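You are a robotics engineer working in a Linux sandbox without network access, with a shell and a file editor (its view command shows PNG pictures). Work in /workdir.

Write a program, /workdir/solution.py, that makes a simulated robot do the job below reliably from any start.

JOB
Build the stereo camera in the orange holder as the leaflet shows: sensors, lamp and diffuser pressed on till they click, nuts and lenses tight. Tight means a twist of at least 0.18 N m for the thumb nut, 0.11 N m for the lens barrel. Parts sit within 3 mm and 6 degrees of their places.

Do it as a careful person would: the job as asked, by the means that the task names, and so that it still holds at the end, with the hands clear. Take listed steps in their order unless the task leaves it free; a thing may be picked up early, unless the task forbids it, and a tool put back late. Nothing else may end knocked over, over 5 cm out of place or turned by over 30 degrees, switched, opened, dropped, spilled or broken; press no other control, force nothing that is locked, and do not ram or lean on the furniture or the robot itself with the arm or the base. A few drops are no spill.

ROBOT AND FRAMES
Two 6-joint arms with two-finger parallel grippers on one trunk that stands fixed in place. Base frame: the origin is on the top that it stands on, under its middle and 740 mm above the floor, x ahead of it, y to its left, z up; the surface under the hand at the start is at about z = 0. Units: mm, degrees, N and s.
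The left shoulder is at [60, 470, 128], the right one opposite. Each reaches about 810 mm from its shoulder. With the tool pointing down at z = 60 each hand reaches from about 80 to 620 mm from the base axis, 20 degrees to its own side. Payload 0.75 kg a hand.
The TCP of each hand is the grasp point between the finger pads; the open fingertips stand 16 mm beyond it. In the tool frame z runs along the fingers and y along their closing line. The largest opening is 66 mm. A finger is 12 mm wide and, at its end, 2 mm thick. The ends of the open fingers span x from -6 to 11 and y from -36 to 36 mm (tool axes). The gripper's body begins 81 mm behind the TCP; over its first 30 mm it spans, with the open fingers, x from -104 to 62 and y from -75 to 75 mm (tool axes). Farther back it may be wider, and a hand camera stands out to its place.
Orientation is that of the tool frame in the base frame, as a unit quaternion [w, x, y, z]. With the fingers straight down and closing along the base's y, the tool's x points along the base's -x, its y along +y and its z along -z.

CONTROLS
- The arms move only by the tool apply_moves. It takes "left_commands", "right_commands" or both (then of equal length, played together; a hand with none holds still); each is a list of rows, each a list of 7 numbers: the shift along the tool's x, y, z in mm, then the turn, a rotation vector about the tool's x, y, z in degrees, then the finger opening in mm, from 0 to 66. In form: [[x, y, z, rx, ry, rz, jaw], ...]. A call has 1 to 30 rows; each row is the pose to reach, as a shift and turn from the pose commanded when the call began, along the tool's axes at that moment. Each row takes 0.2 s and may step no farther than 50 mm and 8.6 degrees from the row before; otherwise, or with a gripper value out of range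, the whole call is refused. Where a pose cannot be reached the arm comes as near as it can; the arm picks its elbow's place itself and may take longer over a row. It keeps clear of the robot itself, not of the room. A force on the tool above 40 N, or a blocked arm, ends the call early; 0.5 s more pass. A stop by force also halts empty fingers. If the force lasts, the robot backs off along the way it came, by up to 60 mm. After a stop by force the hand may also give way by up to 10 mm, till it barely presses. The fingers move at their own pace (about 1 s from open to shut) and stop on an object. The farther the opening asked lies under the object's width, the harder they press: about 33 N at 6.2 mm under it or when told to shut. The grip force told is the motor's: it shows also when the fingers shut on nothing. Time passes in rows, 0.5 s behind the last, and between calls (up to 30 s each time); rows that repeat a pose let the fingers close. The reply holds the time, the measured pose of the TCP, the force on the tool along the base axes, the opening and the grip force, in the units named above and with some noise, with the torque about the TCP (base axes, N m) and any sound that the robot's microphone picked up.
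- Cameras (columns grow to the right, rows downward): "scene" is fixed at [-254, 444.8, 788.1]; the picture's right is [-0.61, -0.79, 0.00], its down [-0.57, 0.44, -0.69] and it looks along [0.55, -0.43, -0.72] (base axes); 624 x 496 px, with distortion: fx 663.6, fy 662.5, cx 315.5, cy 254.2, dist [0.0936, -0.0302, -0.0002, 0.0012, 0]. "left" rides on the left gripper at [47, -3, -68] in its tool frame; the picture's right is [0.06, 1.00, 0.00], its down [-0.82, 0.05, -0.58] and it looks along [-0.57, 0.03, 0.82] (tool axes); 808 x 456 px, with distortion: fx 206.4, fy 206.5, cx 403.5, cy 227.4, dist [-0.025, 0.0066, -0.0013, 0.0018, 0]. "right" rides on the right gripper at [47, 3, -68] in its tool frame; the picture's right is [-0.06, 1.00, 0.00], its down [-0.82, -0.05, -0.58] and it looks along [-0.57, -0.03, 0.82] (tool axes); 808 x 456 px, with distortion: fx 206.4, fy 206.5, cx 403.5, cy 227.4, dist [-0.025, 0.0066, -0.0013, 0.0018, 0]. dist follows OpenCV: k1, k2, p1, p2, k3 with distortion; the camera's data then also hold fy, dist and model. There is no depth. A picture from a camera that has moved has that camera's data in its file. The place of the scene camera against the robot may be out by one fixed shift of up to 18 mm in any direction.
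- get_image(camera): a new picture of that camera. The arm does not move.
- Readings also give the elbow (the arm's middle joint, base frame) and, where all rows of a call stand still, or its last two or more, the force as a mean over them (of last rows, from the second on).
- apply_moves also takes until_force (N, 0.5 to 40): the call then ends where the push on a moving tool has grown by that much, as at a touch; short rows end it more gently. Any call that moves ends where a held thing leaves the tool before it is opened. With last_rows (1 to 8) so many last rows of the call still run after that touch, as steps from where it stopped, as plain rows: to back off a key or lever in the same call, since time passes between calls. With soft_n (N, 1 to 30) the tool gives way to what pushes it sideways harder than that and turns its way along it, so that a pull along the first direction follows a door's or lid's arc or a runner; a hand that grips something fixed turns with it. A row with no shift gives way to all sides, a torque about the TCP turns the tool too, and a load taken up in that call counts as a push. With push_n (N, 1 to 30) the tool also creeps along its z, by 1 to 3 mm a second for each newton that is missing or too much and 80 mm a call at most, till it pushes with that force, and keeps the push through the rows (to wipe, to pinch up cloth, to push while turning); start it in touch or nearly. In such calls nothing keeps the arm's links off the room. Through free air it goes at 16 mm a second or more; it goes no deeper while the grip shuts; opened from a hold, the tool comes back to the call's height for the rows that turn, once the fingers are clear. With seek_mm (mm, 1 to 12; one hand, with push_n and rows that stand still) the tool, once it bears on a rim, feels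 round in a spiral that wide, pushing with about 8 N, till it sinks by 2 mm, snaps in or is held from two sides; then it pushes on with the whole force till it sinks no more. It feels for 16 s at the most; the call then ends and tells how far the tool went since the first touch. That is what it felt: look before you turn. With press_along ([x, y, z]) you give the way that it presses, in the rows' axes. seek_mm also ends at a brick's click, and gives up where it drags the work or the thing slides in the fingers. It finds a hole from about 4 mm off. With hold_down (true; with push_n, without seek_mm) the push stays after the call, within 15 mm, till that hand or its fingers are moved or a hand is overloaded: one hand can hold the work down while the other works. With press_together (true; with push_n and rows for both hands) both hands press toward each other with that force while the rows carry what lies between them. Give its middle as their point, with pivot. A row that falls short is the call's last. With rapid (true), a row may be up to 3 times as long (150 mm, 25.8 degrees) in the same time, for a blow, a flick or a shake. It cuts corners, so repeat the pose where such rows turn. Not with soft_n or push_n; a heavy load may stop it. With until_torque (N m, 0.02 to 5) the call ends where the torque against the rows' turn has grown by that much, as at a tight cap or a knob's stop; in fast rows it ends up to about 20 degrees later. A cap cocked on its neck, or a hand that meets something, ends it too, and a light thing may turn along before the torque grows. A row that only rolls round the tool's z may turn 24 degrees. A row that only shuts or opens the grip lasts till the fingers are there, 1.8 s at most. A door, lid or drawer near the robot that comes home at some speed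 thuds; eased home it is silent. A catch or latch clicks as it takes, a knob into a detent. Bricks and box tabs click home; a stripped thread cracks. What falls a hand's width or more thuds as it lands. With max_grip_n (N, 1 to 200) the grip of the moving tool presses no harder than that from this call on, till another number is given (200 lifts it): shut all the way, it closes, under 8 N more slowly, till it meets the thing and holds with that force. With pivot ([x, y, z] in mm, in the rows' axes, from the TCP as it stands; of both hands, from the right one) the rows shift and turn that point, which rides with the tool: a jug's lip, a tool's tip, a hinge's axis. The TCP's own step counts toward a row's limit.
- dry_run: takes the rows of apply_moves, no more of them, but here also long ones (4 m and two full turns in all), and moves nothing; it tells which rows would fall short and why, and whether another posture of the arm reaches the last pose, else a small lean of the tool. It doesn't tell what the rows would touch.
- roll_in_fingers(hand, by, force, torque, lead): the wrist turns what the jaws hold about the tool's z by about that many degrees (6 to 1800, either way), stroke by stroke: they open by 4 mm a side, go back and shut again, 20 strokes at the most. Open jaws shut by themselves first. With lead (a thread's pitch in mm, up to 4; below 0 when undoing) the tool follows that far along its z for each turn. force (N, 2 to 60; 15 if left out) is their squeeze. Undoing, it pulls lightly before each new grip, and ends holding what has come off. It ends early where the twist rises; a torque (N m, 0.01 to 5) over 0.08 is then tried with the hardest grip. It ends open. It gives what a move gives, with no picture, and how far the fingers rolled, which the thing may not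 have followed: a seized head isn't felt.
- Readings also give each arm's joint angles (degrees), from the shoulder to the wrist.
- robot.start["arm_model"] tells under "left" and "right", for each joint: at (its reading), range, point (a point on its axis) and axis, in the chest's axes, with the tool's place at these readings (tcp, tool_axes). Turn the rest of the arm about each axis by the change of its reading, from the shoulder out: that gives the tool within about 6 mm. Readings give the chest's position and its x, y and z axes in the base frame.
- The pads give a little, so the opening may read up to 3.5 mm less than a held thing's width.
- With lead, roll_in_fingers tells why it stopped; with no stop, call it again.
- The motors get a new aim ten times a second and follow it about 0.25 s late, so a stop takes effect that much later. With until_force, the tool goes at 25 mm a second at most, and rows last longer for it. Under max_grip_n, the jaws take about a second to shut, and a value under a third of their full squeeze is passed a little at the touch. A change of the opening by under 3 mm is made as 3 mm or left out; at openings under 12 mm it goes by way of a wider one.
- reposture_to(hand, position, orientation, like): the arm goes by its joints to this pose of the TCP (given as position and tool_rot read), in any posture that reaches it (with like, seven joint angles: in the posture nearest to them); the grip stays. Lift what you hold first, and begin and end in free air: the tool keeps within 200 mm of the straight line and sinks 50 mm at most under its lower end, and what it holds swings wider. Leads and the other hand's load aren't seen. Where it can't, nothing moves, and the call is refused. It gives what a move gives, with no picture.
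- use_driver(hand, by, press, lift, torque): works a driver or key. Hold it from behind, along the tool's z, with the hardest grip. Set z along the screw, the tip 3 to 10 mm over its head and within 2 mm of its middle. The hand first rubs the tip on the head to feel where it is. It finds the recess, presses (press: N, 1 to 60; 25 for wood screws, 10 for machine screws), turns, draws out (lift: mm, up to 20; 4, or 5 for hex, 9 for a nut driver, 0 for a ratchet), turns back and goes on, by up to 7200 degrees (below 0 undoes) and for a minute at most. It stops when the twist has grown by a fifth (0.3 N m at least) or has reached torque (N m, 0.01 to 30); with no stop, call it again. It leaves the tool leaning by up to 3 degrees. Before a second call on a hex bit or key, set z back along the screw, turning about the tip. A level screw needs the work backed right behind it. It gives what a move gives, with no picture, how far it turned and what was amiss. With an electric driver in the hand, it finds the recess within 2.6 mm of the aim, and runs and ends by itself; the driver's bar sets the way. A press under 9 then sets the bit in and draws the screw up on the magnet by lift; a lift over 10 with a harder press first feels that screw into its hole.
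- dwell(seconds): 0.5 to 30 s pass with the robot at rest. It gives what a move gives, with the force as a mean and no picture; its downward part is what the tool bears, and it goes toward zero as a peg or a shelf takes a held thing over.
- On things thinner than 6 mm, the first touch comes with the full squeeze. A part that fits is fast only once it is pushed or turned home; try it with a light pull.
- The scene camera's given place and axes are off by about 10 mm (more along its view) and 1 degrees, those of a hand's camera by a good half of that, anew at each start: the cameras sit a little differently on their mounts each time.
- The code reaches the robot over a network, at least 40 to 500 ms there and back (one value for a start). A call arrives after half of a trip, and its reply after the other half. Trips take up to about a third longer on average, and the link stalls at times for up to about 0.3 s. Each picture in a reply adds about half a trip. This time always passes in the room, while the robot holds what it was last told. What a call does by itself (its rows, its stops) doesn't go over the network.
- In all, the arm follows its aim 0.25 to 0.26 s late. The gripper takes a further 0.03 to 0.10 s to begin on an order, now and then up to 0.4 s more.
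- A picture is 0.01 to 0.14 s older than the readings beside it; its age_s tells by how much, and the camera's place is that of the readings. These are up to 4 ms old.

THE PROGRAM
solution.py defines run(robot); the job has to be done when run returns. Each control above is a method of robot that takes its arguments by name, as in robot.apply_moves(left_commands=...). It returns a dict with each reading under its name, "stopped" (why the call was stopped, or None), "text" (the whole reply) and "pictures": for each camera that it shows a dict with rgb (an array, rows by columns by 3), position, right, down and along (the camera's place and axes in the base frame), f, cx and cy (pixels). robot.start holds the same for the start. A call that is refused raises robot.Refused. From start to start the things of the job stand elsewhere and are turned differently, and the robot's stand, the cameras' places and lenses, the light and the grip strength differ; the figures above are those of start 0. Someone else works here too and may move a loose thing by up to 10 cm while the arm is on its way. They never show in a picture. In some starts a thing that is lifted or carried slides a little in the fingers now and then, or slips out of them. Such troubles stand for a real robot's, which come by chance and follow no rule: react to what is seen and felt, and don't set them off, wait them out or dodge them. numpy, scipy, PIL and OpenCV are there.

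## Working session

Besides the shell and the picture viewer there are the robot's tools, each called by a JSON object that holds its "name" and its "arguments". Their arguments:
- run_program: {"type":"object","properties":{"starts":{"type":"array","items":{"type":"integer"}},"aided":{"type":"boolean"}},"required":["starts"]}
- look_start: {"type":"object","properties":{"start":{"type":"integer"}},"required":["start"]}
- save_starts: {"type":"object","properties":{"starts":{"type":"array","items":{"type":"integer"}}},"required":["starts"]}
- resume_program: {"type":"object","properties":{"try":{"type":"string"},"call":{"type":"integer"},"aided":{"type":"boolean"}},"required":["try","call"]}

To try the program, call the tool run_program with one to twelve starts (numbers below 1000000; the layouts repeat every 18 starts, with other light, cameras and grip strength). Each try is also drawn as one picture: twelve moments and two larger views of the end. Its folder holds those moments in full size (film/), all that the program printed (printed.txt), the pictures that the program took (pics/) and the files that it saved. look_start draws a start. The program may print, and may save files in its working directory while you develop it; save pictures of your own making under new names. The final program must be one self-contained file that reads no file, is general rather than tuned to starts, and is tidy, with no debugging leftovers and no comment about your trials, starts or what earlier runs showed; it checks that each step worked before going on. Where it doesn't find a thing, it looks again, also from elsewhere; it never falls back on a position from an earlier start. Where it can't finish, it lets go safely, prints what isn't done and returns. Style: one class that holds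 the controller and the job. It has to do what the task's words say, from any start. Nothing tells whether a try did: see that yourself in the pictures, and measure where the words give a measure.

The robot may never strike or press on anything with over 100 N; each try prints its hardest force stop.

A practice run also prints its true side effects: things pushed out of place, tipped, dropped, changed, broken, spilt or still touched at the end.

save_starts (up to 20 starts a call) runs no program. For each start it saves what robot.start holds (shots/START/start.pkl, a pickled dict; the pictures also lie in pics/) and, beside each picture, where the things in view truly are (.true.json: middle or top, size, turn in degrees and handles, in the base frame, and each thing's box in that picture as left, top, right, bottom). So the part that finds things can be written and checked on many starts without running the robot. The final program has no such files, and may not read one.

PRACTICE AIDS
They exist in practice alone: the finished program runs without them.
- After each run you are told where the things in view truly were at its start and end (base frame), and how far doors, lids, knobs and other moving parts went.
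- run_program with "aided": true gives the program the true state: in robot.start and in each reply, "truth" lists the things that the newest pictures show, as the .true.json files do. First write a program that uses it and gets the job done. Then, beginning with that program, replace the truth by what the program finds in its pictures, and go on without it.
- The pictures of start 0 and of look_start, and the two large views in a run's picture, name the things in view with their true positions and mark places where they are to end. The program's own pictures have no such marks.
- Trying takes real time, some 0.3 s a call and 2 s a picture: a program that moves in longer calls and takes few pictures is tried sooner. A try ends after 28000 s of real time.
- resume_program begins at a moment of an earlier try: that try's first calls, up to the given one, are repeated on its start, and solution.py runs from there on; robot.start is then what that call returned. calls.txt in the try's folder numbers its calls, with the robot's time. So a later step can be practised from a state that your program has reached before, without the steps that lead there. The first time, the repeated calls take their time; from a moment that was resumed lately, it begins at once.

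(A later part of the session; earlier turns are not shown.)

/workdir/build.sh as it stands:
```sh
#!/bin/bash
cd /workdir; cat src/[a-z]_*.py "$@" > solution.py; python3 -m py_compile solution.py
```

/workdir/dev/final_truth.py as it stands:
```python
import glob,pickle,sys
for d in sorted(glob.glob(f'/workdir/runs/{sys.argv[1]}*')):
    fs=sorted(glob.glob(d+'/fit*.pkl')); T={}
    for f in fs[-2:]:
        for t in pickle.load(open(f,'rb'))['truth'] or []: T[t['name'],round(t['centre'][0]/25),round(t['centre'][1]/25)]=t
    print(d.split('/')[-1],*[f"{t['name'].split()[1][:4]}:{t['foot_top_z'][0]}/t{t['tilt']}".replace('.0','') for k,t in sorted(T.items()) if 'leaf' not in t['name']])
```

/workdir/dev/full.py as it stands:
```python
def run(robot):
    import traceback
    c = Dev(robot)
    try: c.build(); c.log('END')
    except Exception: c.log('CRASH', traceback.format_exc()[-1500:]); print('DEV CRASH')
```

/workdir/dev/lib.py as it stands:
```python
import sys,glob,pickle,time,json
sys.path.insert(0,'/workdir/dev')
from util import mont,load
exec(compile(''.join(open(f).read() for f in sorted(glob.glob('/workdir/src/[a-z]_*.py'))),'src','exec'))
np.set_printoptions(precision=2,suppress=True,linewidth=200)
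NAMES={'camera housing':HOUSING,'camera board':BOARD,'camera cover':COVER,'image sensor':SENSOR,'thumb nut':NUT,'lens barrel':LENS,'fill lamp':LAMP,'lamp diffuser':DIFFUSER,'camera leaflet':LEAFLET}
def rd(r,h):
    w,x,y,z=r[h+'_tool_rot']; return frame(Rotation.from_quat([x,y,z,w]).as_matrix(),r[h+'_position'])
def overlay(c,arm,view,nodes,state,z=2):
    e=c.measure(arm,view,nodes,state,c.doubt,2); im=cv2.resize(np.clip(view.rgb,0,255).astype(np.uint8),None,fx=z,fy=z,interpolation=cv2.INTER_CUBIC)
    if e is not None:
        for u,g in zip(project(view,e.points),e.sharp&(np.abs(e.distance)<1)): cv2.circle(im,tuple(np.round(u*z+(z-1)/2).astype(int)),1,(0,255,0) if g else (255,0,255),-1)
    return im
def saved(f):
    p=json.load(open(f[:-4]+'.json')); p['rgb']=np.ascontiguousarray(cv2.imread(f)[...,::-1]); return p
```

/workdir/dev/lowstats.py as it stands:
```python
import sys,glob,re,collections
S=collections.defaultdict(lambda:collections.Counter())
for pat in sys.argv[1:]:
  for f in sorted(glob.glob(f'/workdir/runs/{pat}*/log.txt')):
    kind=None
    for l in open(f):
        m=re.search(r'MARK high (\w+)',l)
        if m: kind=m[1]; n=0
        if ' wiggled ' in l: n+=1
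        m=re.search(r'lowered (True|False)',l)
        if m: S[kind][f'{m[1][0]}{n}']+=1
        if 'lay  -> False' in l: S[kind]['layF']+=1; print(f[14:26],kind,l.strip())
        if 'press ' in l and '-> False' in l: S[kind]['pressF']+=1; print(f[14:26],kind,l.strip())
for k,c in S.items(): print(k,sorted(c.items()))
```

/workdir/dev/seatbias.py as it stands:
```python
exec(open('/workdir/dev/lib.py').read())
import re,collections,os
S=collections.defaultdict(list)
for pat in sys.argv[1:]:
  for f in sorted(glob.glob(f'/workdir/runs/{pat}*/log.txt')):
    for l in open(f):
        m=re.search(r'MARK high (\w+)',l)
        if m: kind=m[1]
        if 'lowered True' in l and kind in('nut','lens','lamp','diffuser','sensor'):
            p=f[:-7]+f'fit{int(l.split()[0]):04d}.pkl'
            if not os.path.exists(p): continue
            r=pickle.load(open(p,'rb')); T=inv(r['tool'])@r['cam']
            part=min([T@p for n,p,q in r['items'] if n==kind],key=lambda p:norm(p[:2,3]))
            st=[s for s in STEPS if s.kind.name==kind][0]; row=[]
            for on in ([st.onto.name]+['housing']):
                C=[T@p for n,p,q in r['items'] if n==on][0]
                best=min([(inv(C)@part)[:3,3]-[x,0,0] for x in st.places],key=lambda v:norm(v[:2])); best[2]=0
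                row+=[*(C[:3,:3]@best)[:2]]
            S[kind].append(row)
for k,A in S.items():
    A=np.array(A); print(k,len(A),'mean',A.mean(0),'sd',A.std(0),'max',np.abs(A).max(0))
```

View /workdir/v/a.png

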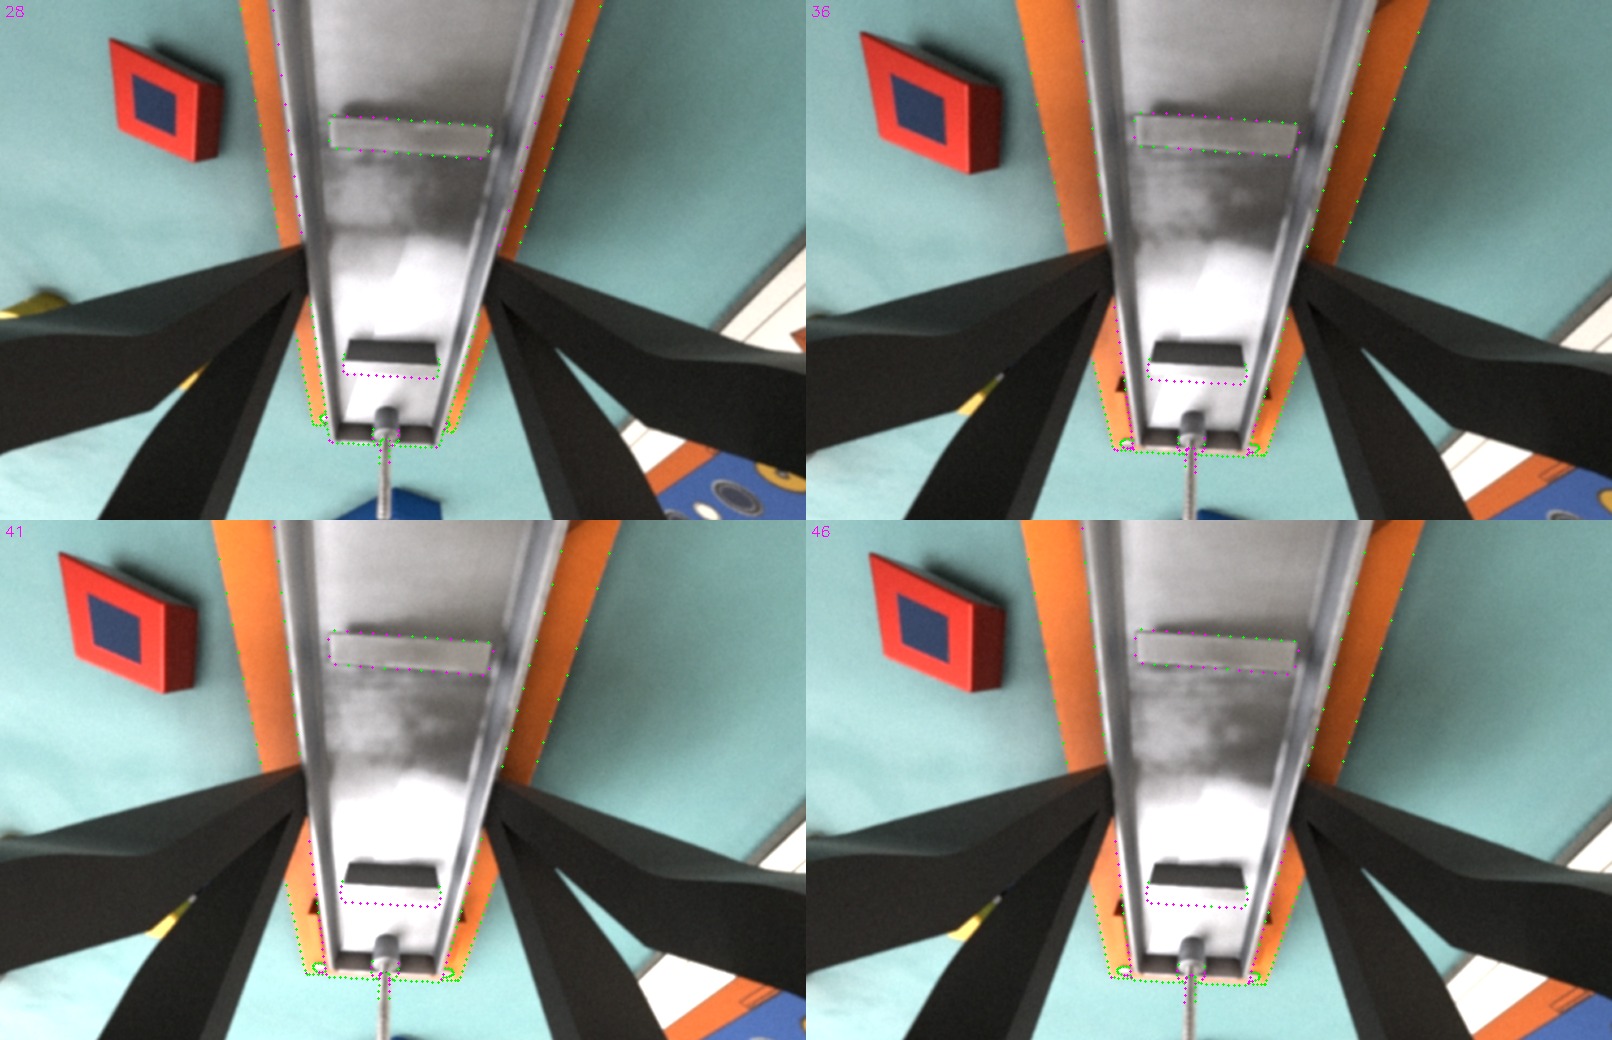

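```bash
cd /workdir && ./build.sh dev/wrap.py dev/full.py && rm -rf /tmp/src_ctx8b && cp -r src /tmp/src_ctx8b && df -h /workdir | tail -1
```

```text
/dev/vda        252G   14G   69G  17% /
```

{"name": "run_program", "arguments": {"starts": [89,101,102,103,104,105,106,107,108,109,110,111], "aided": true}}

```text
start 89: the program ran to its end; ended at 986 s after 539 calls; force stops 0; side effects: none; picture: runs/050_start89/film.png
truly, at the start (base frame, mm): camera housing middle [214.0, 257.0, 24.0], turned 147.0 degrees; camera board middle [374.0, 335.0, 8.0], turned 93.0 degrees; camera cover middle [596.0, -324.0, 15.0], turned -85.0 degrees; image sensor middle [252.0, 115.0, 7.0], turned -55.0 degrees; thumb nut middle [314.0, -81.0, 6.0], turned 106.0 degrees; lens barrel middle [475.0, -368.0, 14.0], turned 161.0 degrees; image sensor middle [442.0, 268.0, 7.0], turned 51.0 degrees; thumb nut middle [248.0, 2.0, 6.0], turned -44.0 degrees; lens barrel middle [446.0, -156.0, 14.0], turned 88.0 degrees; fill lamp middle [169.0, -24.0, 11.0], turned -122.0 degrees; lamp diffuser middle [101.0, -257.0, 8.0], turned -27.0 degrees; camera leaflet middle [617.0, 49.0, 133.0], turned -91.0 degrees
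truly, at the end (base frame, mm): camera housing middle [390.0, 31.0, 32.0], turned 90.0 degrees; camera cover middle [389.0, 30.0, 36.0], turned -90.0 degrees; thumb nut middle [390.0, -51.0, 51.0], turned 88.0 degrees; lens barrel middle [389.0, -6.0, 59.0], turned -166.0 degrees; thumb nut middle [389.0, 113.0, 51.0], turned -46.0 degrees; lens barrel middle [389.0, 66.0, 59.0], turned 68.0 degrees; fill lamp middle [389.0, 31.0, 56.0], turned -98.0 degrees; lamp diffuser middle [389.0, 31.0, 70.0], turned -87.0 degrees
The camera is built.

start 101: the program ran to its end; ended at 1180 s after 580 calls; force stops 0; side effects: none; picture: runs/050_start101/film.png
truly, at the start (base frame, mm): camera housing middle [83.0, 328.0, 24.0], turned -173.0 degrees; camera board middle [260.0, 427.0, 8.0], turned 112.0 degrees; camera cover middle [391.0, -186.0, 15.0], turned -157.0 degrees; image sensor middle [375.0, 469.0, 7.0], turned -152.0 degrees; thumb nut middle [239.0, -272.0, 6.0], turned 71.0 degrees; lens barrel middle [174.0, -226.0, 14.0], turned 133.0 degrees; image sensor middle [150.0, 159.0, 7.0], turned -44.0 degrees; thumb nut middle [267.0, -29.0, 6.0], turned 50.0 degrees; lens barrel middle [140.0, 63.0, 14.0], turned 33.0 degrees; fill lamp middle [4.0, -150.0, 11.0], turned -120.0 degrees; lamp diffuser middle [155.0, -8.0, 8.0], turned -169.0 degrees; camera leaflet middle [464.0, 134.0, 133.0], turned -93.0 degrees
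truly, at the end (base frame, mm): camera housing middle [240.0, 130.0, 32.0], turned -90.0 degrees; camera cover middle [240.0, 130.0, 36.0], turned -90.0 degrees; thumb nut middle [240.0, 48.0, 51.0], turned 88.0 degrees; lens barrel middle [240.0, 94.0, 59.0], turned 96.0 degrees; thumb nut middle [240.0, 212.0, 51.0], turned 44.0 degrees; lens barrel middle [240.0, 166.0, 59.0], turned -6.0 degrees; fill lamp middle [240.0, 130.0, 55.0], turned -95.0 degrees; lamp diffuser middle [240.0, 130.0, 69.0], turned 147.0 degrees; camera leaflet middle [464.0, 134.0, 133.0], turned -93.0 degrees
The camera is built.

start 102: the program ran to its end; ended at 1364 s after 574 calls; force stops 0; side effects: none; picture: runs/050_start102/film.png
truly, at the start (base frame, mm): camera housing middle [269.0, 44.0, 24.0], turned 96.0 degrees; camera board middle [391.0, 308.0, 8.0], turned 44.0 degrees; camera cover middle [555.0, -321.0, 15.0], turned -23.0 degrees; image sensor middle [473.0, 83.0, 7.0], turned -3.0 degrees; thumb nut middle [149.0, -57.0, 6.0], turned 167.0 degrees; lens barrel middle [461.0, -73.0, 14.0], turned -44.0 degrees; image sensor middle [161.0, 125.0, 7.0], turned -111.0 degrees; thumb nut middle [234.0, -440.0, 6.0], turned 152.0 degrees; lens barrel middle [178.0, -246.0, 14.0], turned -63.0 degrees; fill lamp middle [374.0, -326.0, 11.0], turned 55.0 degrees; lamp diffuser middle [386.0, -178.0, 8.0], turned 157.0 degrees; camera leaflet middle [612.0, 43.0, 133.0], turned -92.0 degrees
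truly, at the end (base frame, mm): camera housing middle [390.0, -20.0, 32.0], turned 90.0 degrees; camera cover middle [390.0, -20.0, 36.0], turned -90.0 degrees; thumb nut middle [390.0, 62.0, 51.0], turned -179.0 degrees; lens barrel middle [390.0, -56.0, 59.0], turned 2.0 degrees; thumb nut middle [389.0, -102.0, 51.0], turned 154.0 degrees; lens barrel middle [390.0, 16.0, 59.0], turned -116.0 degrees; fill lamp middle [390.0, -20.0, 55.0], turned 99.0 degrees; lamp diffuser middle [390.0, -20.0, 69.0], turned 166.0 degrees
The camera is built.

start 103: the program ran to its end; ended at 1086 s after 559 calls; force stops 0; side effects: none; picture: runs/050_start103/film.png
truly, at the start (base frame, mm): camera housing middle [477.0, 365.0, 24.0], turned 36.0 degrees; camera board middle [153.0, 69.0, 8.0], turned 40.0 degrees; camera cover middle [344.0, -206.0, 15.0], turned 83.0 degrees; image sensor middle [106.0, 276.0, 7.0], turned -146.0 degrees; thumb nut middle [407.0, -353.0, 6.0], turned -169.0 degrees; lens barrel middle [80.0, -120.0, 14.0], turned 66.0 degrees; image sensor middle [180.0, 188.0, 7.0], turned -175.0 degrees; thumb nut middle [357.0, 7.0, 6.0], turned -80.0 degrees; lens barrel middle [423.0, -265.0, 14.0], turned 3.0 degrees; fill lamp middle [201.0, -275.0, 11.0], turned 72.0 degrees; lamp diffuser middle [202.0, -101.0, 8.0], turned 82.0 degrees; camera leaflet middle [529.0, 33.0, 133.0], turned -94.0 degrees
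truly, at the end (base frame, mm): camera housing middle [290.0, 30.0, 32.0], turned -90.0 degrees; camera cover middle [290.0, 29.0, 36.0], turned 90.0 degrees; thumb nut middle [290.0, -52.0, 51.0], turned -143.0 degrees; lens barrel middle [290.0, -7.0, 59.0], turned 29.0 degrees; thumb nut middle [290.0, 112.0, 51.0], turned -112.0 degrees; lens barrel middle [291.0, 65.0, 59.0], turned -66.0 degrees; fill lamp middle [290.0, 29.0, 55.0], turned 29.0 degrees; lamp diffuser middle [291.0, 29.0, 69.0], turned 3.0 degrees
The camera is built.

start 104: the program ran to its end; ended at 984 s after 495 calls; force stops 0; side effects: none; picture: runs/050_start104/film.png
truly, at the start (base frame, mm): camera housing middle [45.0, 179.0, 24.0], turned -89.0 degrees; camera board middle [235.0, 359.0, 8.0], turned 16.0 degrees; camera cover middle [330.0, -23.0, 15.0], turned 97.0 degrees; image sensor middle [312.0, 108.0, 7.0], turned 134.0 degrees; thumb nut middle [268.0, -199.0, 6.0], turned -21.0 degrees; lens barrel middle [231.0, -475.0, 14.0], turned -95.0 degrees; image sensor middle [230.0, 189.0, 7.0], turned -45.0 degrees; thumb nut middle [178.0, -34.0, 6.0], turned -30.0 degrees; lens barrel middle [137.0, -355.0, 14.0], turned -50.0 degrees; fill lamp middle [131.0, -190.0, 11.0], turned -59.0 degrees; lamp diffuser middle [343.0, -228.0, 8.0], turned -33.0 degrees; camera leaflet middle [489.0, -20.0, 133.0], turned -90.0 degrees
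truly, at the end (base frame, mm): camera housing middle [240.0, -21.0, 32.0], turned -90.0 degrees; camera cover middle [240.0, -20.0, 36.0], turned 90.0 degrees; thumb nut middle [240.0, -103.0, 51.0], turned -24.0 degrees; lens barrel middle [240.0, 16.0, 59.0], turned -19.0 degrees; image sensor middle [240.0, 15.0, 33.0], turned -90.0 degrees; thumb nut middle [240.0, 61.0, 51.0], turned -47.0 degrees; lens barrel middle [240.0, -56.0, 59.0], turned 41.0 degrees; fill lamp middle [240.0, -20.0, 55.0], turned 11.0 degrees; lamp diffuser middle [240.0, -20.0, 69.0], turned -15.0 degrees
The camera is built.

start 105: the program ran to its end; ended at 1194 s after 588 calls; force stops 0; side effects: none; picture: runs/050_start105/film.png
truly, at the start (base frame, mm): camera housing middle [-4.0, 281.0, 24.0], turned 67.0 degrees; camera board middle [208.0, 363.0, 8.0], turned 64.0 degrees; camera cover middle [485.0, -253.0, 15.0], turned -56.0 degrees; image sensor middle [347.0, 115.0, 7.0], turned -93.0 degrees; thumb nut middle [137.0, 71.0, 6.0], turned -170.0 degrees; lens barrel middle [126.0, -280.0, 14.0], turned 124.0 degrees; image sensor middle [474.0, 427.0, 7.0], turned 67.0 degrees; thumb nut middle [198.0, 74.0, 6.0], turned -119.0 degrees; lens barrel middle [374.0, -246.0, 14.0], turned 154.0 degrees; fill lamp middle [166.0, -9.0, 11.0], turned -106.0 degrees; lamp diffuser middle [329.0, -378.0, 8.0], turned -101.0 degrees; camera leaflet middle [502.0, 132.0, 133.0], turned -99.0 degrees
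truly, at the end (base frame, mm): camera housing middle [290.0, 80.0, 32.0], turned 90.0 degrees; camera cover middle [291.0, 80.0, 36.0], turned -90.0 degrees; thumb nut middle [290.0, 162.0, 51.0], turned -165.0 degrees; lens barrel middle [291.0, 44.0, 59.0], turned 38.0 degrees; thumb nut middle [290.0, -2.0, 51.0], turned -147.0 degrees; lens barrel middle [291.0, 116.0, 59.0], turned 145.0 degrees; fill lamp middle [291.0, 80.0, 55.0], turned -88.0 degrees; lamp diffuser middle [291.0, 80.0, 69.0], turned -110.0 degrees; camera leaflet middle [502.0, 132.0, 133.0], turned -99.0 degrees
The camera is built.

start 106: the program ran to its end; ended at 1316 s after 644 calls; force stops 0; side effects: none; picture: runs/050_start106/film.png
truly, at the start (base frame, mm): camera housing middle [200.0, 381.0, 24.0], turned 90.0 degrees; camera board middle [210.0, 78.0, 8.0], turned -14.0 degrees; camera cover middle [393.0, -333.0, 15.0], turned 58.0 degrees; image sensor middle [521.0, 381.0, 7.0], turned -133.0 degrees; thumb nut middle [454.0, 100.0, 6.0], turned -19.0 degrees; lens barrel middle [188.0, -44.0, 14.0], turned 133.0 degrees; image sensor middle [459.0, 367.0, 7.0], turned 5.0 degrees; thumb nut middle [248.0, -303.0, 6.0], turned 93.0 degrees; lens barrel middle [468.0, -19.0, 14.0], turned 162.0 degrees; fill lamp middle [309.0, -79.0, 11.0], turned 69.0 degrees; lamp diffuser middle [473.0, -144.0, 8.0], turned 145.0 degrees; camera leaflet middle [640.0, 34.0, 133.0], turned -91.0 degrees
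truly, at the end (base frame, mm): camera housing middle [391.0, 29.0, 32.0], turned 90.0 degrees; camera cover middle [391.0, 29.0, 36.0], turned 90.0 degrees; thumb nut middle [391.0, 111.0, 51.0], turned -53.0 degrees; lens barrel middle [391.0, 65.0, 59.0], turned 107.0 degrees; thumb nut middle [391.0, -53.0, 51.0], turned 69.0 degrees; lens barrel middle [391.0, -7.0, 59.0], turned -128.0 degrees; fill lamp middle [391.0, 29.0, 55.0], turned 23.0 degrees; lamp diffuser middle [391.0, 29.0, 69.0], turned 119.0 degrees
The camera is built.

start 107: the program ran to its end; ended at 1004 s after 524 calls; force stops 0; side effects: none; picture: runs/050_start107/film.png
truly, at the start (base frame, mm): camera housing middle [215.0, 257.0, 24.0], turned 147.0 degrees; camera board middle [374.0, 335.0, 8.0], turned 93.0 degrees; camera cover middle [596.0, -324.0, 15.0], turned -85.0 degrees; image sensor middle [253.0, 115.0, 7.0], turned -55.0 degrees; thumb nut middle [314.0, -81.0, 6.0], turned 106.0 degrees; lens barrel middle [475.0, -368.0, 14.0], turned 161.0 degrees; image sensor middle [443.0, 268.0, 7.0], turned 51.0 degrees; thumb nut middle [248.0, 2.0, 6.0], turned -44.0 degrees; lens barrel middle [446.0, -156.0, 14.0], turned 88.0 degrees; fill lamp middle [169.0, -24.0, 11.0], turned -122.0 degrees; lamp diffuser middle [100.0, -257.0, 8.0], turned -27.0 degrees; camera leaflet middle [617.0, 49.0, 133.0], turned -91.0 degrees
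truly, at the end (base frame, mm): camera housing middle [390.0, 29.0, 32.0], turned 90.0 degrees; camera cover middle [391.0, 29.0, 36.0], turned -90.0 degrees; thumb nut middle [390.0, -53.0, 51.0], turned 31.0 degrees; lens barrel middle [391.0, -7.0, 59.0], turned -144.0 degrees; thumb nut middle [390.0, 111.0, 51.0], turned -44.0 degrees; lens barrel middle [391.0, 65.0, 59.0], turned 79.0 degrees; fill lamp middle [391.0, 29.0, 55.0], turned -102.0 degrees; lamp diffuser middle [391.0, 29.0, 69.0], turned -94.0 degrees
The camera is built.

start 108: the program ran to its end; ended at 1285 s after 585 calls; force stops 0; side effects: none; picture: runs/050_start108/film.png
truly, at the start (base frame, mm): camera housing middle [132.0, 188.0, 24.0], turned -130.0 degrees; camera board middle [311.0, 212.0, 8.0], turned -56.0 degrees; camera cover middle [376.0, -246.0, 15.0], turned -85.0 degrees; image sensor middle [412.0, 130.0, 7.0], turned 37.0 degrees; thumb nut middle [227.0, -75.0, 6.0], turned -1.0 degrees; lens barrel middle [178.0, -365.0, 14.0], turned 51.0 degrees; image sensor middle [462.0, 266.0, 7.0], turned 33.0 degrees; thumb nut middle [227.0, -468.0, 6.0], turned -120.0 degrees; lens barrel middle [415.0, -78.0, 14.0], turned -175.0 degrees; fill lamp middle [462.0, -1.0, 11.0], turned 164.0 degrees; lamp diffuser middle [206.0, -128.0, 8.0], turned -179.0 degrees; camera leaflet middle [589.0, -20.0, 133.0], turned -90.0 degrees
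truly, at the end (base frame, mm): camera housing middle [339.0, -20.0, 32.0], turned -90.0 degrees; camera board middle [339.0, -20.0, 32.0], turned -90.0 degrees; camera cover middle [376.0, -246.0, 15.0], turned -85.0 degrees; image sensor middle [412.0, 130.0, 7.0], turned 37.0 degrees; thumb nut middle [227.0, -75.0, 6.0], turned -1.0 degrees; lens barrel middle [178.0, -365.0, 14.0], turned 51.0 degrees; image sensor middle [462.0, 266.0, 7.0], turned 33.0 degrees; thumb nut middle [227.0, -468.0, 6.0], turned -120.0 degrees; lens barrel middle [415.0, -78.0, 14.0], turned -175.0 degrees; fill lamp middle [462.0, -1.0, 11.0], turned 164.0 degrees; lamp diffuser middle [206.0, -128.0, 8.0], turned -179.0 degrees
Not done: a board is not in place; a sensor is not in place; a sensor is not in place; a cover is not in place; a nut is not in place; a nut is not in place; a lens is not in place; a lens is not in place; a lamp is not in place; a diffuser is not in place.

start 109: the program ran to its end; ended at 1086 s after 543 calls; force stops 0; side effects: none; picture: runs/050_start109/film.png
truly, at the start (base frame, mm): camera housing middle [47.0, 264.0, 24.0], turned -12.0 degrees; camera board middle [339.0, 405.0, 8.0], turned -62.0 degrees; camera cover middle [477.0, -189.0, 15.0], turned 112.0 degrees; image sensor middle [510.0, 521.0, 7.0], turned 117.0 degrees; thumb nut middle [275.0, 281.0, 6.0], turned 168.0 degrees; lens barrel middle [259.0, -265.0, 14.0], turned -164.0 degrees; image sensor middle [277.0, 192.0, 7.0], turned -141.0 degrees; thumb nut middle [247.0, 87.0, 6.0], turned -35.0 degrees; lens barrel middle [155.0, 132.0, 14.0], turned -11.0 degrees; fill lamp middle [237.0, -108.0, 11.0], turned -178.0 degrees; lamp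 diffuser middle [229.0, -26.0, 8.0], turned 26.0 degrees; camera leaflet middle [534.0, 234.0, 133.0], turned -94.0 degrees
truly, at the end (base frame, mm): camera housing middle [340.0, 131.0, 32.0], turned -90.0 degrees; camera cover middle [339.0, 130.0, 36.0], turned -90.0 degrees; thumb nut middle [339.0, 49.0, 51.0], turned 132.0 degrees; lens barrel middle [339.0, 166.0, 59.0], turned 153.0 degrees; thumb nut middle [340.0, 213.0, 51.0], turned -33.0 degrees; lens barrel middle [339.0, 94.0, 59.0], turned 49.0 degrees; fill lamp middle [339.0, 131.0, 55.0], turned 132.0 degrees; lamp diffuser middle [339.0, 131.0, 69.0], turned 24.0 degrees; camera leaflet middle [534.0, 234.0, 133.0], turned -94.0 degrees
The camera is built.

start 110: the program ran to its end; ended at 1072 s after 509 calls; force stops 0; side effects: none; picture: runs/050_start110/film.png
truly, at the start (base frame, mm): camera housing middle [101.0, 276.0, 24.0], turned -92.0 degrees; camera board middle [448.0, 355.0, 8.0], turned 4.0 degrees; camera cover middle [403.0, -389.0, 15.0], turned 142.0 degrees; image sensor middle [259.0, 91.0, 7.0], turned -145.0 degrees; thumb nut middle [130.0, -203.0, 6.0], turned 159.0 degrees; lens barrel middle [172.0, -97.0, 14.0], turned -87.0 degrees; image sensor middle [374.0, 163.0, 7.0], turned 77.0 degrees; thumb nut middle [165.0, -152.0, 6.0], turned -119.0 degrees; lens barrel middle [251.0, 12.0, 14.0], turned 91.0 degrees; fill lamp middle [378.0, -214.0, 11.0], turned -160.0 degrees; lamp diffuser middle [268.0, -323.0, 8.0], turned -180.0 degrees; camera leaflet middle [571.0, -40.0, 133.0], turned -90.0 degrees
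truly, at the end (base frame, mm): camera housing middle [340.0, -21.0, 32.0], turned -90.0 degrees; camera cover middle [339.0, -21.0, 36.0], turned -90.0 degrees; thumb nut middle [339.0, -103.0, 51.0], turned 120.0 degrees; lens barrel middle [339.0, 15.0, 59.0], turned 158.0 degrees; thumb nut middle [340.0, 61.0, 51.0], turned -140.0 degrees; lens barrel middle [339.0, -57.0, 59.0], turned 127.0 degrees; fill lamp middle [339.0, -21.0, 55.0], turned -101.0 degrees; lamp diffuser middle [339.0, -21.0, 69.0], turned -159.0 degrees
The camera is built.

start 111: the program ran to its end; ended at 1036 s after 541 calls; force stops 0; side effects: none; picture: runs/050_start111/film.png
truly, at the start (base frame, mm): camera housing middle [200.0, 130.0, 24.0], turned 120.0 degrees; camera board middle [407.0, 347.0, 8.0], turned 76.0 degrees; camera cover middle [568.0, -343.0, 15.0], turned 161.0 degrees; image sensor middle [309.0, -12.0, 7.0], turned -111.0 degrees; thumb nut middle [195.0, -48.0, 6.0], turned 89.0 degrees; lens barrel middle [390.0, -172.0, 14.0], turned 3.0 degrees; image sensor middle [557.0, 274.0, 7.0], turned -71.0 degrees; thumb nut middle [332.0, -137.0, 6.0], turned -129.0 degrees; lens barrel middle [155.0, -314.0, 14.0], turned -89.0 degrees; fill lamp middle [315.0, -404.0, 11.0], turned 146.0 degrees; lamp diffuser middle [361.0, -287.0, 8.0], turned 33.0 degrees; camera leaflet middle [639.0, -20.0, 133.0], turned -90.0 degrees
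truly, at the end (base frame, mm): camera housing middle [390.0, -20.0, 32.0], turned -90.0 degrees; camera cover middle [391.0, -20.0, 36.0], turned -90.0 degrees; thumb nut middle [390.0, 62.0, 51.0], turned 82.0 degrees; lens barrel middle [391.0, -56.0, 59.0], turned -46.0 degrees; thumb nut middle [391.0, -102.0, 51.0], turned -143.0 degrees; lens barrel middle [391.0, 16.0, 59.0], turned -75.0 degrees; fill lamp middle [391.0, -20.0, 56.0], turned -167.0 degrees; lamp diffuser middle [391.0, -20.0, 69.0], turned 46.0 degrees
The camera is built.
```

```bash
cd /workdir; python3 dev/final_truth.py 050; python3 dev/lowstats.py 050; python3 dev/seatbias.py 050; sed -n '/MARK task 1/,$p' runs/050_start108/log.txt | grep -v "travel\|orient" | cut -c1-170 | head -90
```

```text
050_start101 boar:24/t0 cove:22/t0 hous:8/t0 lamp:45/t0 sens:26/t0 sens:26/t0 diff:61/t0 barr:45/t0 barr:45/t0 nut:45/t0 nut:45/t0
050_start102 boar:24/t0 cove:22/t0 hous:8/t0 lamp:45/t0 sens:26/t0 diff:61/t0 barr:45/t0 barr:45/t0 nut:45/t0 nut:45/t0
050_start103 boar:24/t0 cove:22/t0 hous:8/t0 lamp:45/t0 sens:26/t0 sens:26/t0 diff:61/t0 barr:45/t0 barr:45/t0 nut:45/t0 nut:45/t0
050_start104 boar:24/t0 cove:22/t0 hous:8/t0 lamp:45/t0 sens:26/t0 sens:26/t0 diff:61/t0 barr:45/t0 barr:45/t0 nut:45/t0 nut:45/t0
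050_start105 boar:24/t0 cove:22/t0 hous:8/t0 lamp:45/t0 sens:26/t0 sens:26/t0 diff:61/t0 barr:45/t0 barr:45/t0 nut:45/t0 nut:45/t0
050_start106 boar:24/t0 cove:22/t0 hous:8/t0 lamp:45/t0 sens:26/t0 sens:26/t0 diff:61/t0 barr:45/t0 barr:45/t0 nut:45/t0 nut:45/t0
050_start107 boar:24/t0 cove:22/t0 hous:8/t0 lamp:45/t0 sens:26/t0 sens:26/t0 diff:61/t0 barr:45/t0 barr:45/t0 nut:45/t0 nut:45/t0
050_start108 boar:24/t0 cove:0/t0 hous:8/t0 lamp:0/t0 sens:0/t0 sens:0/t0 diff:0/t0 barr:0/t0 barr:0/t0 nut:0/t0 nut:0/t0
050_start109 boar:24/t0 cove:22/t0 hous:8/t0 lamp:45/t0 sens:26/t0 sens:26/t0 diff:61/t0 barr:45/t0 barr:45/t0 nut:45/t0 nut:45/t0
050_start110 boar:24/t0 cove:22/t0 hous:8/t0 lamp:45/t0 sens:26/t0 sens:26/t0 diff:61/t0 barr:45/t0 barr:45/t0 nut:45/t0 nut:45/t0
050_start111 boar:24/t0 cove:22/t0 hous:8/t0 lamp:45/t1 sens:26/t0 sens:26/t0 diff:61/t1 barr:45/t0 barr:45/t0 nut:45/t0 nut:45/t0
050_start89 boar:24/t0 cove:22/t0 hous:8/t0 lamp:45/t2 sens:26/t0 sens:26/t0 diff:61/t2 barr:45/t0 barr:45/t0 nut:45/t0 nut:45/t0
050_start102 cover 190 466s lay  -> False
housing [('F0', 1), ('T1', 12)]
board [('F1', 1), ('T1', 11)]
sensor [('T1', 21), ('T3', 1)]
cover [('T1', 12), ('layF', 1)]
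nut [('T1', 22)]
lens [('F8', 2), ('T1', 20), ('T2', 1), ('T3', 1)]
lamp [('F1', 1), ('T1', 11)]
diffuser [('T1', 10), ('T2', 1)]
sensor 22 mean [ 0.28 -0.1   0.21 -0.13] sd [0.31 0.26 0.45 0.51] max [0.85 0.5  0.99 0.98]
nut 22 mean [0.34 0.16 0.18 0.1 ] sd [0.57 0.43 0.57 0.34] max [1.54 0.84 1.16 0.62]
lens 22 mean [-0.46 -0.01 -0.35  0.01] sd [0.23 0.15 0.4  0.36] max [0.99 0.35 1.55 0.74]
lamp 11 mean [ 0.29 -0.    0.26  0.06] sd [0.37 0.07 0.41 0.47] max [0.73 0.14 0.89 0.82]
diffuser 11 mean [ 0.25 -0.04  0.24  0.  ] sd [0.73 0.12 0.75 0.35] max [2.46 0.23 2.28 0.68]
52 88s MARK task 1 board
54 92s   fit l 0.97 d [-0.2  0.5 -0.4  0.2 -0.   0. ] hold:1.00 boar:0.97
54 92s inspect l board [309.7 213.7   0.    0.   -0.  124.5] -> True 
56 96s   fit l 0.87 d [-0.2 -0.4 -0.5 -0.   0.1 -0. ] hold:0.87 hous:0.07 boar:0.93
61 106s pick l board [  0.   -3.2  20.3  -0.   -0.  -90. ] grip24/1 -> True F[ 1. -0. -1.] w23.0 g30.2
62 106s   fit l 0.47 d [-0.1 -0.  -0.   0.   0.1 -0. ] hold:0.88 hous:0.38 boar:0.34
62 106s   fit l 0.85 d [-0.1  0.  -0.1  0.   0.1 -0. ] hold:0.89 hous:0.38 boar:0.90
62 106s   SLID True [ 0.4  0.1 10.1 -0.3  2.3 -0. ] w 23.0
64 111s   fit l 0.92 d [-0.1 -0.5  0.1 -0.1 -0.  -0. ] hold:0.98 hous:0.85 boar:0.91
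64 111s MARK high board
66 114s   fit l 0.93 d [-0.  -0.3  0.  -0.1 -0.  -0. ] hold:0.94 hous:0.95 boar:0.92
69 119s    hover [-0.6 -0.1 35.8 -0.1 -0.  -0. ] F[-0.  2. -1.] w23.0 g29.9
70 124s    * apply_moves stopped in row 19 (left hand): the held thing left the tool; the commanded pose is now the measured one {}
70 124s    wiggled [-1.7  0.2 22.  -0.1  0.6 -0.6] F[ 4. -7.  2.] w0.0 g23.1
70 124s   SLID False [0. 0. 0. 0. 0. 0.] w 0.0
71 126s   SLID False [0. 0. 0. 0. 0. 0.] w 0.0
71 126s    lowered False [-2.1 -1.6 41.9 -0.6  0.7  0. ] F[  9. -17.   2.] w0.0 g23.8
71 126s    truth [339, -20]z24 -90 t0
71 126s install l board [  0.1  -2.2  30.6  -2.2  -1.7 -90. ] housing [ 0.2 -0.1  8.   0.   0.   0. ] [ 0.  0. 16.] gap [-343.    20.4  -80.5   -0.1 -177.     1.6] -> Fal
73 129s leave_behind l -> None F[-3.  6. -3.] w37.1 g0.1
77 139s   fit r 0.85 d [ 1.8 -0.  -1.7  0.   0.   0.2] hold:1.00 hous:0.73
79 142s   fit r 0.86 d [ 1.2  0.1 -1.2  0.   0.1  0.2] hold:1.00 hous:0.74
79 142s inspect r board None -> False 
79 142s bring_near  board None -> None 
585 1285s END
```

```bash
cd /workdir && for f in runs/0[3-5]*/log.txt; do grep -H -B3 -A4 "left the tool" $f | grep -v " fit \|orient" | cut -c6-175 | sed 's/the commanded pose.*//; s/log.txt//' | awk '{print} END{if(NR)print "--"}' ; done | head -150
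```

```text
033_start54/-198 412s inspect r cover [ 374.6 -244.7   -0.    -0.     0.    94.5] -> True 
033_start54/-199 418s travel r [ 374. -242.   57.] gap [ 0.   0.9 -0.8  0.2  0.1  0.2] -> True 
033_start54/:203 426s    * apply_moves stopped in row 6 (right hand): the held thing left the tool; 
033_start54/-203 426s pick r cover [ 3.1  0.  22.9 -0.   0.  -0. ] grip54/1 -> True F[-1. -1. -0.] w0.0 g25.2
033_start54/-203 426s   SLID False [0. 0. 0. 0. 0. 0.] w 0.0
033_start54/-203 426s install r cover [ 3.1  0.  22.9 -0.   0.  -0. ] housing [ 0.  -0.8  7.8  0.  -0.  -0.2] [ 0.  0. 14.] gap [-375.5  241.1  -40.8  132.2 -121.7
033_start54/-205 430s leave_behind r -> None F[-2. -1. -2.] w65.5 g0.1
--
033_start65/-275 633s travel r [ 237. -273.   43.] gap [-0.2  1.7  0.7  0.2 -0.2  0.2] -> True 
033_start65/-281 644s pick r nut [  0.3  -0.1  19.5   0.    0.1 -30. ] grip24.5/9 -> True F[ 1.  1. -2.] w25.0 g25.0
033_start65/:282 647s    * apply_moves stopped in row 5 (right hand): the held thing left the tool; 
033_start65/-282 647s travel r [195. -45.  55.] gap [-46.  201.7 -64.2   0.3   0.1  33.2] -> False 
033_start65/-282 647s   SLID False [0. 0. 0. 0. 0. 0.] w 0.0
033_start65/-284 651s leave_behind r -> None F[ 2.  2. -0.] w37.0 g0.0
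033_start65/-284 651s put_down r -> None F[ 2.  2. -0.] w37.0 g0.0
--
034_start9/-127 280s   LOOSEfit l 0.44 d [-0.8  0.5  0.   0.1  0.  -0. ] hold:0.73 nut:0.96
034_start9/-130 286s pick l nut [ -12.3   -0.    -0.1   -0.  -125.2    0. ] grip24.5/1 -> True F[ 0.  1. -2.] w24.5 g28.1
034_start9/:131 288s    * apply_moves stopped in row 5 (left hand): the held thing left the tool; 
034_start9/-131 288s travel l [170.  37.  55.] gap [ -2.2 -10.5 -63.3  56.9  34.7  -0.5] -> False 
034_start9/-131 288s   SLID False [0. 0. 0. 0. 0. 0.] w 0.0
034_start9/-135 303s bear_down l 4 -> 5.6 F[ 2. -2. -1.] w0.0 g22.1
034_start9/-135 303s PUT nut tilt 159 at [163.  41.  20.]
--
038_start72/-24 51s   SLID True [-0.1  0.1  5.6  0.6  0.2 -0. ] w 53.5
038_start72/:25 55s    * apply_moves stopped in row 8 (left hand): the held thing left the tool; 
038_start72/-25 55s travel l [339. -17.  67.] gap [126.5 -84.6 -81.1   0.5   0.4  23.3] -> False 
038_start72/-25 55s install l housing [ 2.  -0.3 25.   0.6 -0.1 -0. ] holder [338.8 -19.1   0.    0.   -0.   90.2] [0. 0. 8.] gap [-212.6  -67.6 -140.1  -99.   149
038_start72/-27 59s leave_behind l -> None F[-2.  5. -4.] w65.9 g0.0
038_start72/-29 67s travel l [230. 400. 190.] gap [ 0.6  0.6 -0.1  0.1 -0.  -0.1] -> True 
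--
038_start76/-23 48s   SLID True [ 1.1  0.1  1.1 -0.4  9.5  0.3] w 53.6
038_start76/:24 51s    * apply_moves stopped in row 10 (left hand): the held thing left the tool; 
038_start76/-24 51s travel l [292.  81.  64.] gap [140.4 -76.5 -85.    4.6  -0.4  11.4] -> False 
038_start76/-24 51s install l housing [-0.2  0.  21.8 -0.4 -9.4  0.3] holder [291.9  81.   -0.   -0.    0.   90.1] [0. 0. 8.] gap [-151.4 -157.2 -140.8  112.  -135
038_start76/-26 56s leave_behind l -> None F[ 0.  1. -0.] w65.4 g0.0
038_start76/-28 59s travel l [174. 182. 170.] gap [ 0.4  0.6  0.5  0.1 -0.  -0.1] -> True 
--
038_start77/-41 84s   SLID True [-0.3  0.2  2.7  0.7 -0.2  0.1] w 53.5
038_start77/:42 88s    * apply_moves stopped in row 10 (left hand): the held thing left the tool; 
038_start77/-42 88s travel l [292.  28.  65.] gap [  2.5   0.5 -48.8  -0.4  -0.2   0.3] -> False 
038_start77/-42 88s install l housing [  -3.     0.5   23.     0.2   -1.1 -179.9] holder [292.9  30.7   0.    0.   -0.   90.2] [0. 0. 8.] gap [-289.8  -27.1 -105.8
038_start77/-44 92s leave_behind l -> None F[ 0. -1. -0.] w65.5 g0.1
038_start77/-46 95s travel l [290.  -5. 170.] gap [-0.4  1.   1.1  0.   0.1 -0. ] -> True 
--
038_start79/-530 1119s travel r [ 456. -320.   47.] gap [ 1.3 -0.1  0.   0.1 -0.1  0.1] -> True 
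038_start79/-531 1119s   LOOSEfit r 1.00 d [-0.9 -3.4  1.8 -0.1  0.1  0. ] diff:1.00
038_start79/:536 1129s    * apply_moves stopped in row 3 (right hand): the held thing left the tool; 
038_start79/-536 1129s pick r diffuser [  3.4  -0.9  21.3  -0.   -0.1 -15. ] grip18/9 -> True F[4. 1. 1.] w0.0 g26.0
038_start79/-538 1136s travel r [181.   3.  56.] gap [ 0.2  0.5  1.6 -0.1 -0.2  0.3] -> True 
038_start79/-538 1136s   SLID False [0. 0. 0. 0. 0. 0.] w 0.0
038_start79/-540 1140s leave_behind r -> None F[1. 2. 1.] w31.1 g0.1
--
040_start72/-94 246s SEEN cover 0 to 143 [ 376. -244.] sup 0.95 true [(0, [376.0, -246.0, 15.0], -85.0)]
040_start72/-96 257s travel r [ 366. -281.   72.] gap [ 0.8  1.3  0.9 -0.  -0.2  0.2] -> True 
040_start72/:101 265s    * apply_moves stopped in row 4 (right hand): the held thing left the tool; 
040_start72/-101 265s pick r cover [-36.   12.9  37.6 -32.8  32.8  85.6] grip16/2 -> True F[2. 2. 1.] w0.0 g23.7
040_start72/-104 276s travel r [185. -44.  75.] gap [ 1.2  1.5 -0.5  0.2  0.3 -0.1] -> True 
040_start72/-107 282s bear_down r 3 -> 2.8 F[ 2. -0.  0.] w0.0 g23.7
040_start72/-111 291s MARK dropped cover
--
040_start75/-96 233s SEEN cover 0 to -30 [ 571. -345.] sup 0.98 true [(0, [568.0, -343.0, 15.0], 161.0)]
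040_start75/-97 240s travel r [ 601. -369.   72.] gap [ 1.3 -0.8  1.   0.1 -0.1 -0.1] -> True 
040_start75/:102 248s    * apply_moves stopped in row 4 (right hand): the held thing left the tool; 
040_start75/-102 248s pick r cover [-36.   12.9  37.8 -32.8  32.8  85.6] grip16/2 -> True F[-5.  0. -1.] w0.0 g25.4
040_start75/-106 265s travel r [170. -29.  75.] gap [-0.2 -0.5 -0.2 -0.1  0.3 -0.2] -> True 
040_start75/-109 271s bear_down r 3 -> 4.2 F[-2. -2. -1.] w0.0 g25.9
040_start75/-113 279s MARK dropped cover
--
040_start78/-84 224s SEEN cover 0 to -134 [ 495. -328.] sup 0.8 true [(0, [497.0, -325.0, 15.0], 175.0)]
040_start78/-85 230s travel r [ 530. -339.   76.] gap [-0.  -0.2 -0.7  0.1  0.2  0.1] -> True 
040_start78/:91 242s    * apply_moves stopped in row 4 (right hand): the held thing left the tool; 
040_start78/-91 242s pick r cover [-36.    8.6  41.  -33.1 -33.1 -85.5] grip16/2 -> True F[ 1.  0. -1.] w0.0 g23.4
040_start78/-95 259s travel r [173. -31.  71.] gap [-2.8 -1.2 -0.6  0.   0.2 -0.1] -> True 
040_start78/-98 266s bear_down r 3 -> 11.3 F[-1. -1.  0.] w0.0 g23.6
040_start78/-102 275s MARK dropped cover
--
040_start80/-90 199s SEEN cover 0 to -162 [145.  72.] sup 0.81 true [(0, [151.0, 77.0, 15.0], 60.0)]
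040_start80/-92 212s travel l [135.  37.  76.] gap [-2.6 -0.3  0.1 -0.1  0.2 -0.1] -> True 
040_start80/:97 220s    * apply_moves stopped in row 1 (left hand): the held thing left the tool; 
040_start80/-99 224s pick l cover [145.2  72.5  -0.    0.   -0.   60.2] grip16/2 -> False F[ 3. -8. -1.] w29.0 g0.0
040_start80/-102 233s travel l [205.  73. 170.] gap [ 0.  -0.7 -0.7  0.1 -0.1  0.1] -> True 
040_start80/-103 233s inspect l cover [106.3  89.6  -0.    0.   -0.   38.6] -> True 
--
041_start72/-90 232s SEEN cover 0 to 144 [ 374. -244.] sup 0.97 true [(0, [376.0, -246.0, 15.0], -85.0)]
041_start72/-92 243s travel r [ 364. -281.   72.] gap [ 0.7  1.2 -0.6  0.1 -0.2  0.1] -> True 
041_start72/:96 250s    * apply_moves stopped in row 1 (right hand): the held thing left the tool; 
041_start72/-98 254s pick r cover [ 374.5 -243.8   -0.    -0.     0.    94.8] grip16/2 -> False F[-1. -2. -1.] w28.9 g0.0
041_start72/-100 259s travel r [ 388. -250.  170.] gap [ 1.3  0.  -0.6  0.1  0.2 -0.2] -> True 
041_start72/-101 259s inspect r cover [ 398.2 -238.2   -0.    -0.     0.   100.9] -> True 
041_start72/-101 259s SEEN cover 0 to 97 [ 398. -238.] sup 0.97 true [(0, [400.0, -240.0, 15.0], -79.0)]
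041_start72/-102 264s travel r [ 413. -272.   76.] gap [ 0.5  0.9  1.9  0.4 -0.   0.2] -> True 
041_start72/:106 271s    * apply_moves stopped in row 1 (right hand): the held thing left the tool; 
041_start72/-108 275s pick r cover [ 397.6 -238.5   -0.    -0.     0.   100.8] grip16/2 -> False F[ 5.  3. -1.] w28.9 g0.0
041_start72/-110 280s travel r [ 412. -243.  170.] gap [-0.  -0.5  1.2  0.   0.2  0. ] -> True 
041_start72/-111 280s inspect r cover [ 387.8 -240.1   -0.    -0.     0.    97. ] -> True 
041_start72/-111 280s SEEN cover 0 to 90 [ 388. -240.] sup 0.83 true [(0, [390.0, -241.0, 15.0], -83.0)]
041_start72/-112 285s travel r [ 379. -277.   72.] gap [ 0.3  0.5 -0.4 -0.2  0.  -0. ] -> True 
041_start72/:117 293s    * apply_moves stopped in row 4 (right hand): the held thing left the tool; 
041_start72/-117 293s pick r cover [-36.   11.8  37.8 -32.9  32.9  85.6] grip16/2 -> True F[1. 1. 1.] w0.0 g23.5
041_start72/-120 305s travel r [155.  31.  74.] gap [ 0.2  1.7  1.7  0.2  0.2 -0.2] -> True 
041_start72/-123 310s bear_down r 3 -> 2.6 F[ 2.  6. -1.] w0.0 g23.7
041_start72/-127 319s MARK dropped cover
--
041_start75/-87 236s SEEN cover 0 to 161 [ 570. -344.] sup 0.99 true [(0, [568.0, -343.0, 15.0], 161.0)]
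041_start75/-88 243s travel r [ 600. -368.   72.] gap [ 1.  -1.2  0.8  0.2 -0.1 -0.3] -> True 
041_start75/:93 251s    * apply_moves stopped in row 4 (right hand): the held thing left the tool; 
041_start75/-93 251s pick r cover [-36.   13.2  37.5 -32.7  32.7  85.6] grip16/2 -> True F[-5. -0. -2.] w0.0 g26.2
041_start75/-97 268s travel r [162. -41.  75.] gap [-0.3  0.   0.4  0.   0.1 -0.1] -> True 
041_start75/-100 274s bear_down r 3 -> 2.9 F[ 1.  2. -1.] w0.0 g25.3
041_start75/-104 282s MARK dropped cover
--
041_start78/-83 231s SEEN cover 0 to -12 [ 494. -328.] sup 0.8 true [(0, [497.0, -325.0, 15.0], 175.0)]
041_start78/-84 237s travel r [ 529. -340.   76.] gap [ 1.1  0.6 -1.1  0.1  0.1 -0. ] -> True 
041_start78/:89 246s    * apply_moves stopped in row 4 (right hand): the held thing left the tool; 
041_start78/-89 246s pick r cover [-36.    8.4  41.9 -32.6 -32.6 -85.6] grip16/2 -> True F[ 1. -0. -0.] w0.0 g23.3
041_start78/-93 263s travel r [173. -31.  71.] gap [-1.1 -1.9  0.9  0.3  0.1  0.1] -> True 
041_start78/-96 270s bear_down r 3 -> 12.4 F[5. 7. 3.] w0.0 g23.2
041_start78/-100 280s MARK dropped cover
--
041_start80/-96 226s SEEN cover 0 to 135 [166.  17.] sup 0.97 true [(0, [171.0, 18.0, 15.0], -120.0)]
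041_start80/-97 231s travel l [195.  41.  72.] gap [-0.2 -0.9  1.3 -0.1  0.1 -0.2] -> True 
041_start80/:101 237s    * apply_moves stopped in row 4 (left hand): the held thing left the tool; 
041_start80/-101 237s pick l cover [ 36.  -12.3  37.   32.9  32.9 -85.6] grip16/2 -> True F[-2.  4.  0.] w0.0 g26.0
041_start80/-101 237s CRASH Traceback (most recent call last):
041_start80/-  File "solution.py", line 1835, in run
041_start80/-    c.put_tipped(arm); c.mark('dropped ' + kind.name); c.wrong = kind is HOUSING
--
047_start98/-167 346s inspect r nut [ 432.8 -183.1   -0.     0.     0.   177.3] -> True 
047_start98/-168 352s travel r [ 436. -183.   43.] gap [-0.7 -1.2 -0.6  0.   0.  -0.1] -> True 
047_start98/:176 366s    * apply_moves stopped in row 9 (right hand): the held thing left the tool; 
047_start98/-176 366s pick r nut [ -1.9   0.   18.2  -0.2  -0.  180. ] grip24.5/9 -> True F[4. 3. 2.] w0.0 g21.7
047_start98/-178 373s travel r [181.   1.  53.] gap [-1.8  0.1 -0.3 -0.1  0.1 -0.1] -> True 
047_start98/-178 373s   SLID False [0. 0. 0. 0. 0. 0.] w 0.0
047_start98/-180 377s leave_behind r -> None F[2. 8. 1.] w37.0 g0.0
--
050_start108/-64 111s MARK high board
050_start108/-69 119s    hover [-0.6 -0.1 35.8 -0.1 -0.  -0. ] F[-0.  2. -1.] w23.0 g29.9
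050_start108/:70 124s    * apply_moves stopped in row 19 (left hand): the held thing left the tool; 
050_start108/-70 124s    wiggled [-1.7  0.2 22.  -0.1  0.6 -0.6] F[ 4. -7.  2.] w0.0 g23.1
050_start108/-70 124s   SLID False [0. 0. 0. 0. 0. 0.] w 0.0
050_start108/-71 126s   SLID False [0. 0. 0. 0. 0. 0.] w 0.0
050_start108/-71 126s    lowered False [-2.1 -1.6 41.9 -0.6  0.7  0. ] F[  9. -17.   2.] w0.0 g23.8
--
050_start109/-320 633s pick l lens [  -2.3   -0.6   29.3    0.3    0.  -165. ] grip27/1 -> True F[-1.  2. -2.] w26.3 g30.3
050_start109/:322 636s    * apply_moves stopped in row 6 (left hand): the held thing left the tool; 
050_start109/-322 636s travel l [347. 168. 104.] gap [130.5  33.4 -12.   -0.2  -0.2  21.6] -> False 
050_start109/-322 636s install l lens [  -1.8   -0.4   29.5   -0.1   -0.2 -165. ] cover [-0.2 -0.4 14.1  0.1  0.1 -0.2] [36.  0. 23.] gap [-180.1 -134.4  -93.2  -1
050_start109/-324 640s leave_behind l -> None F[ 1. -3.  0.] w40.0 g0.0
--
```

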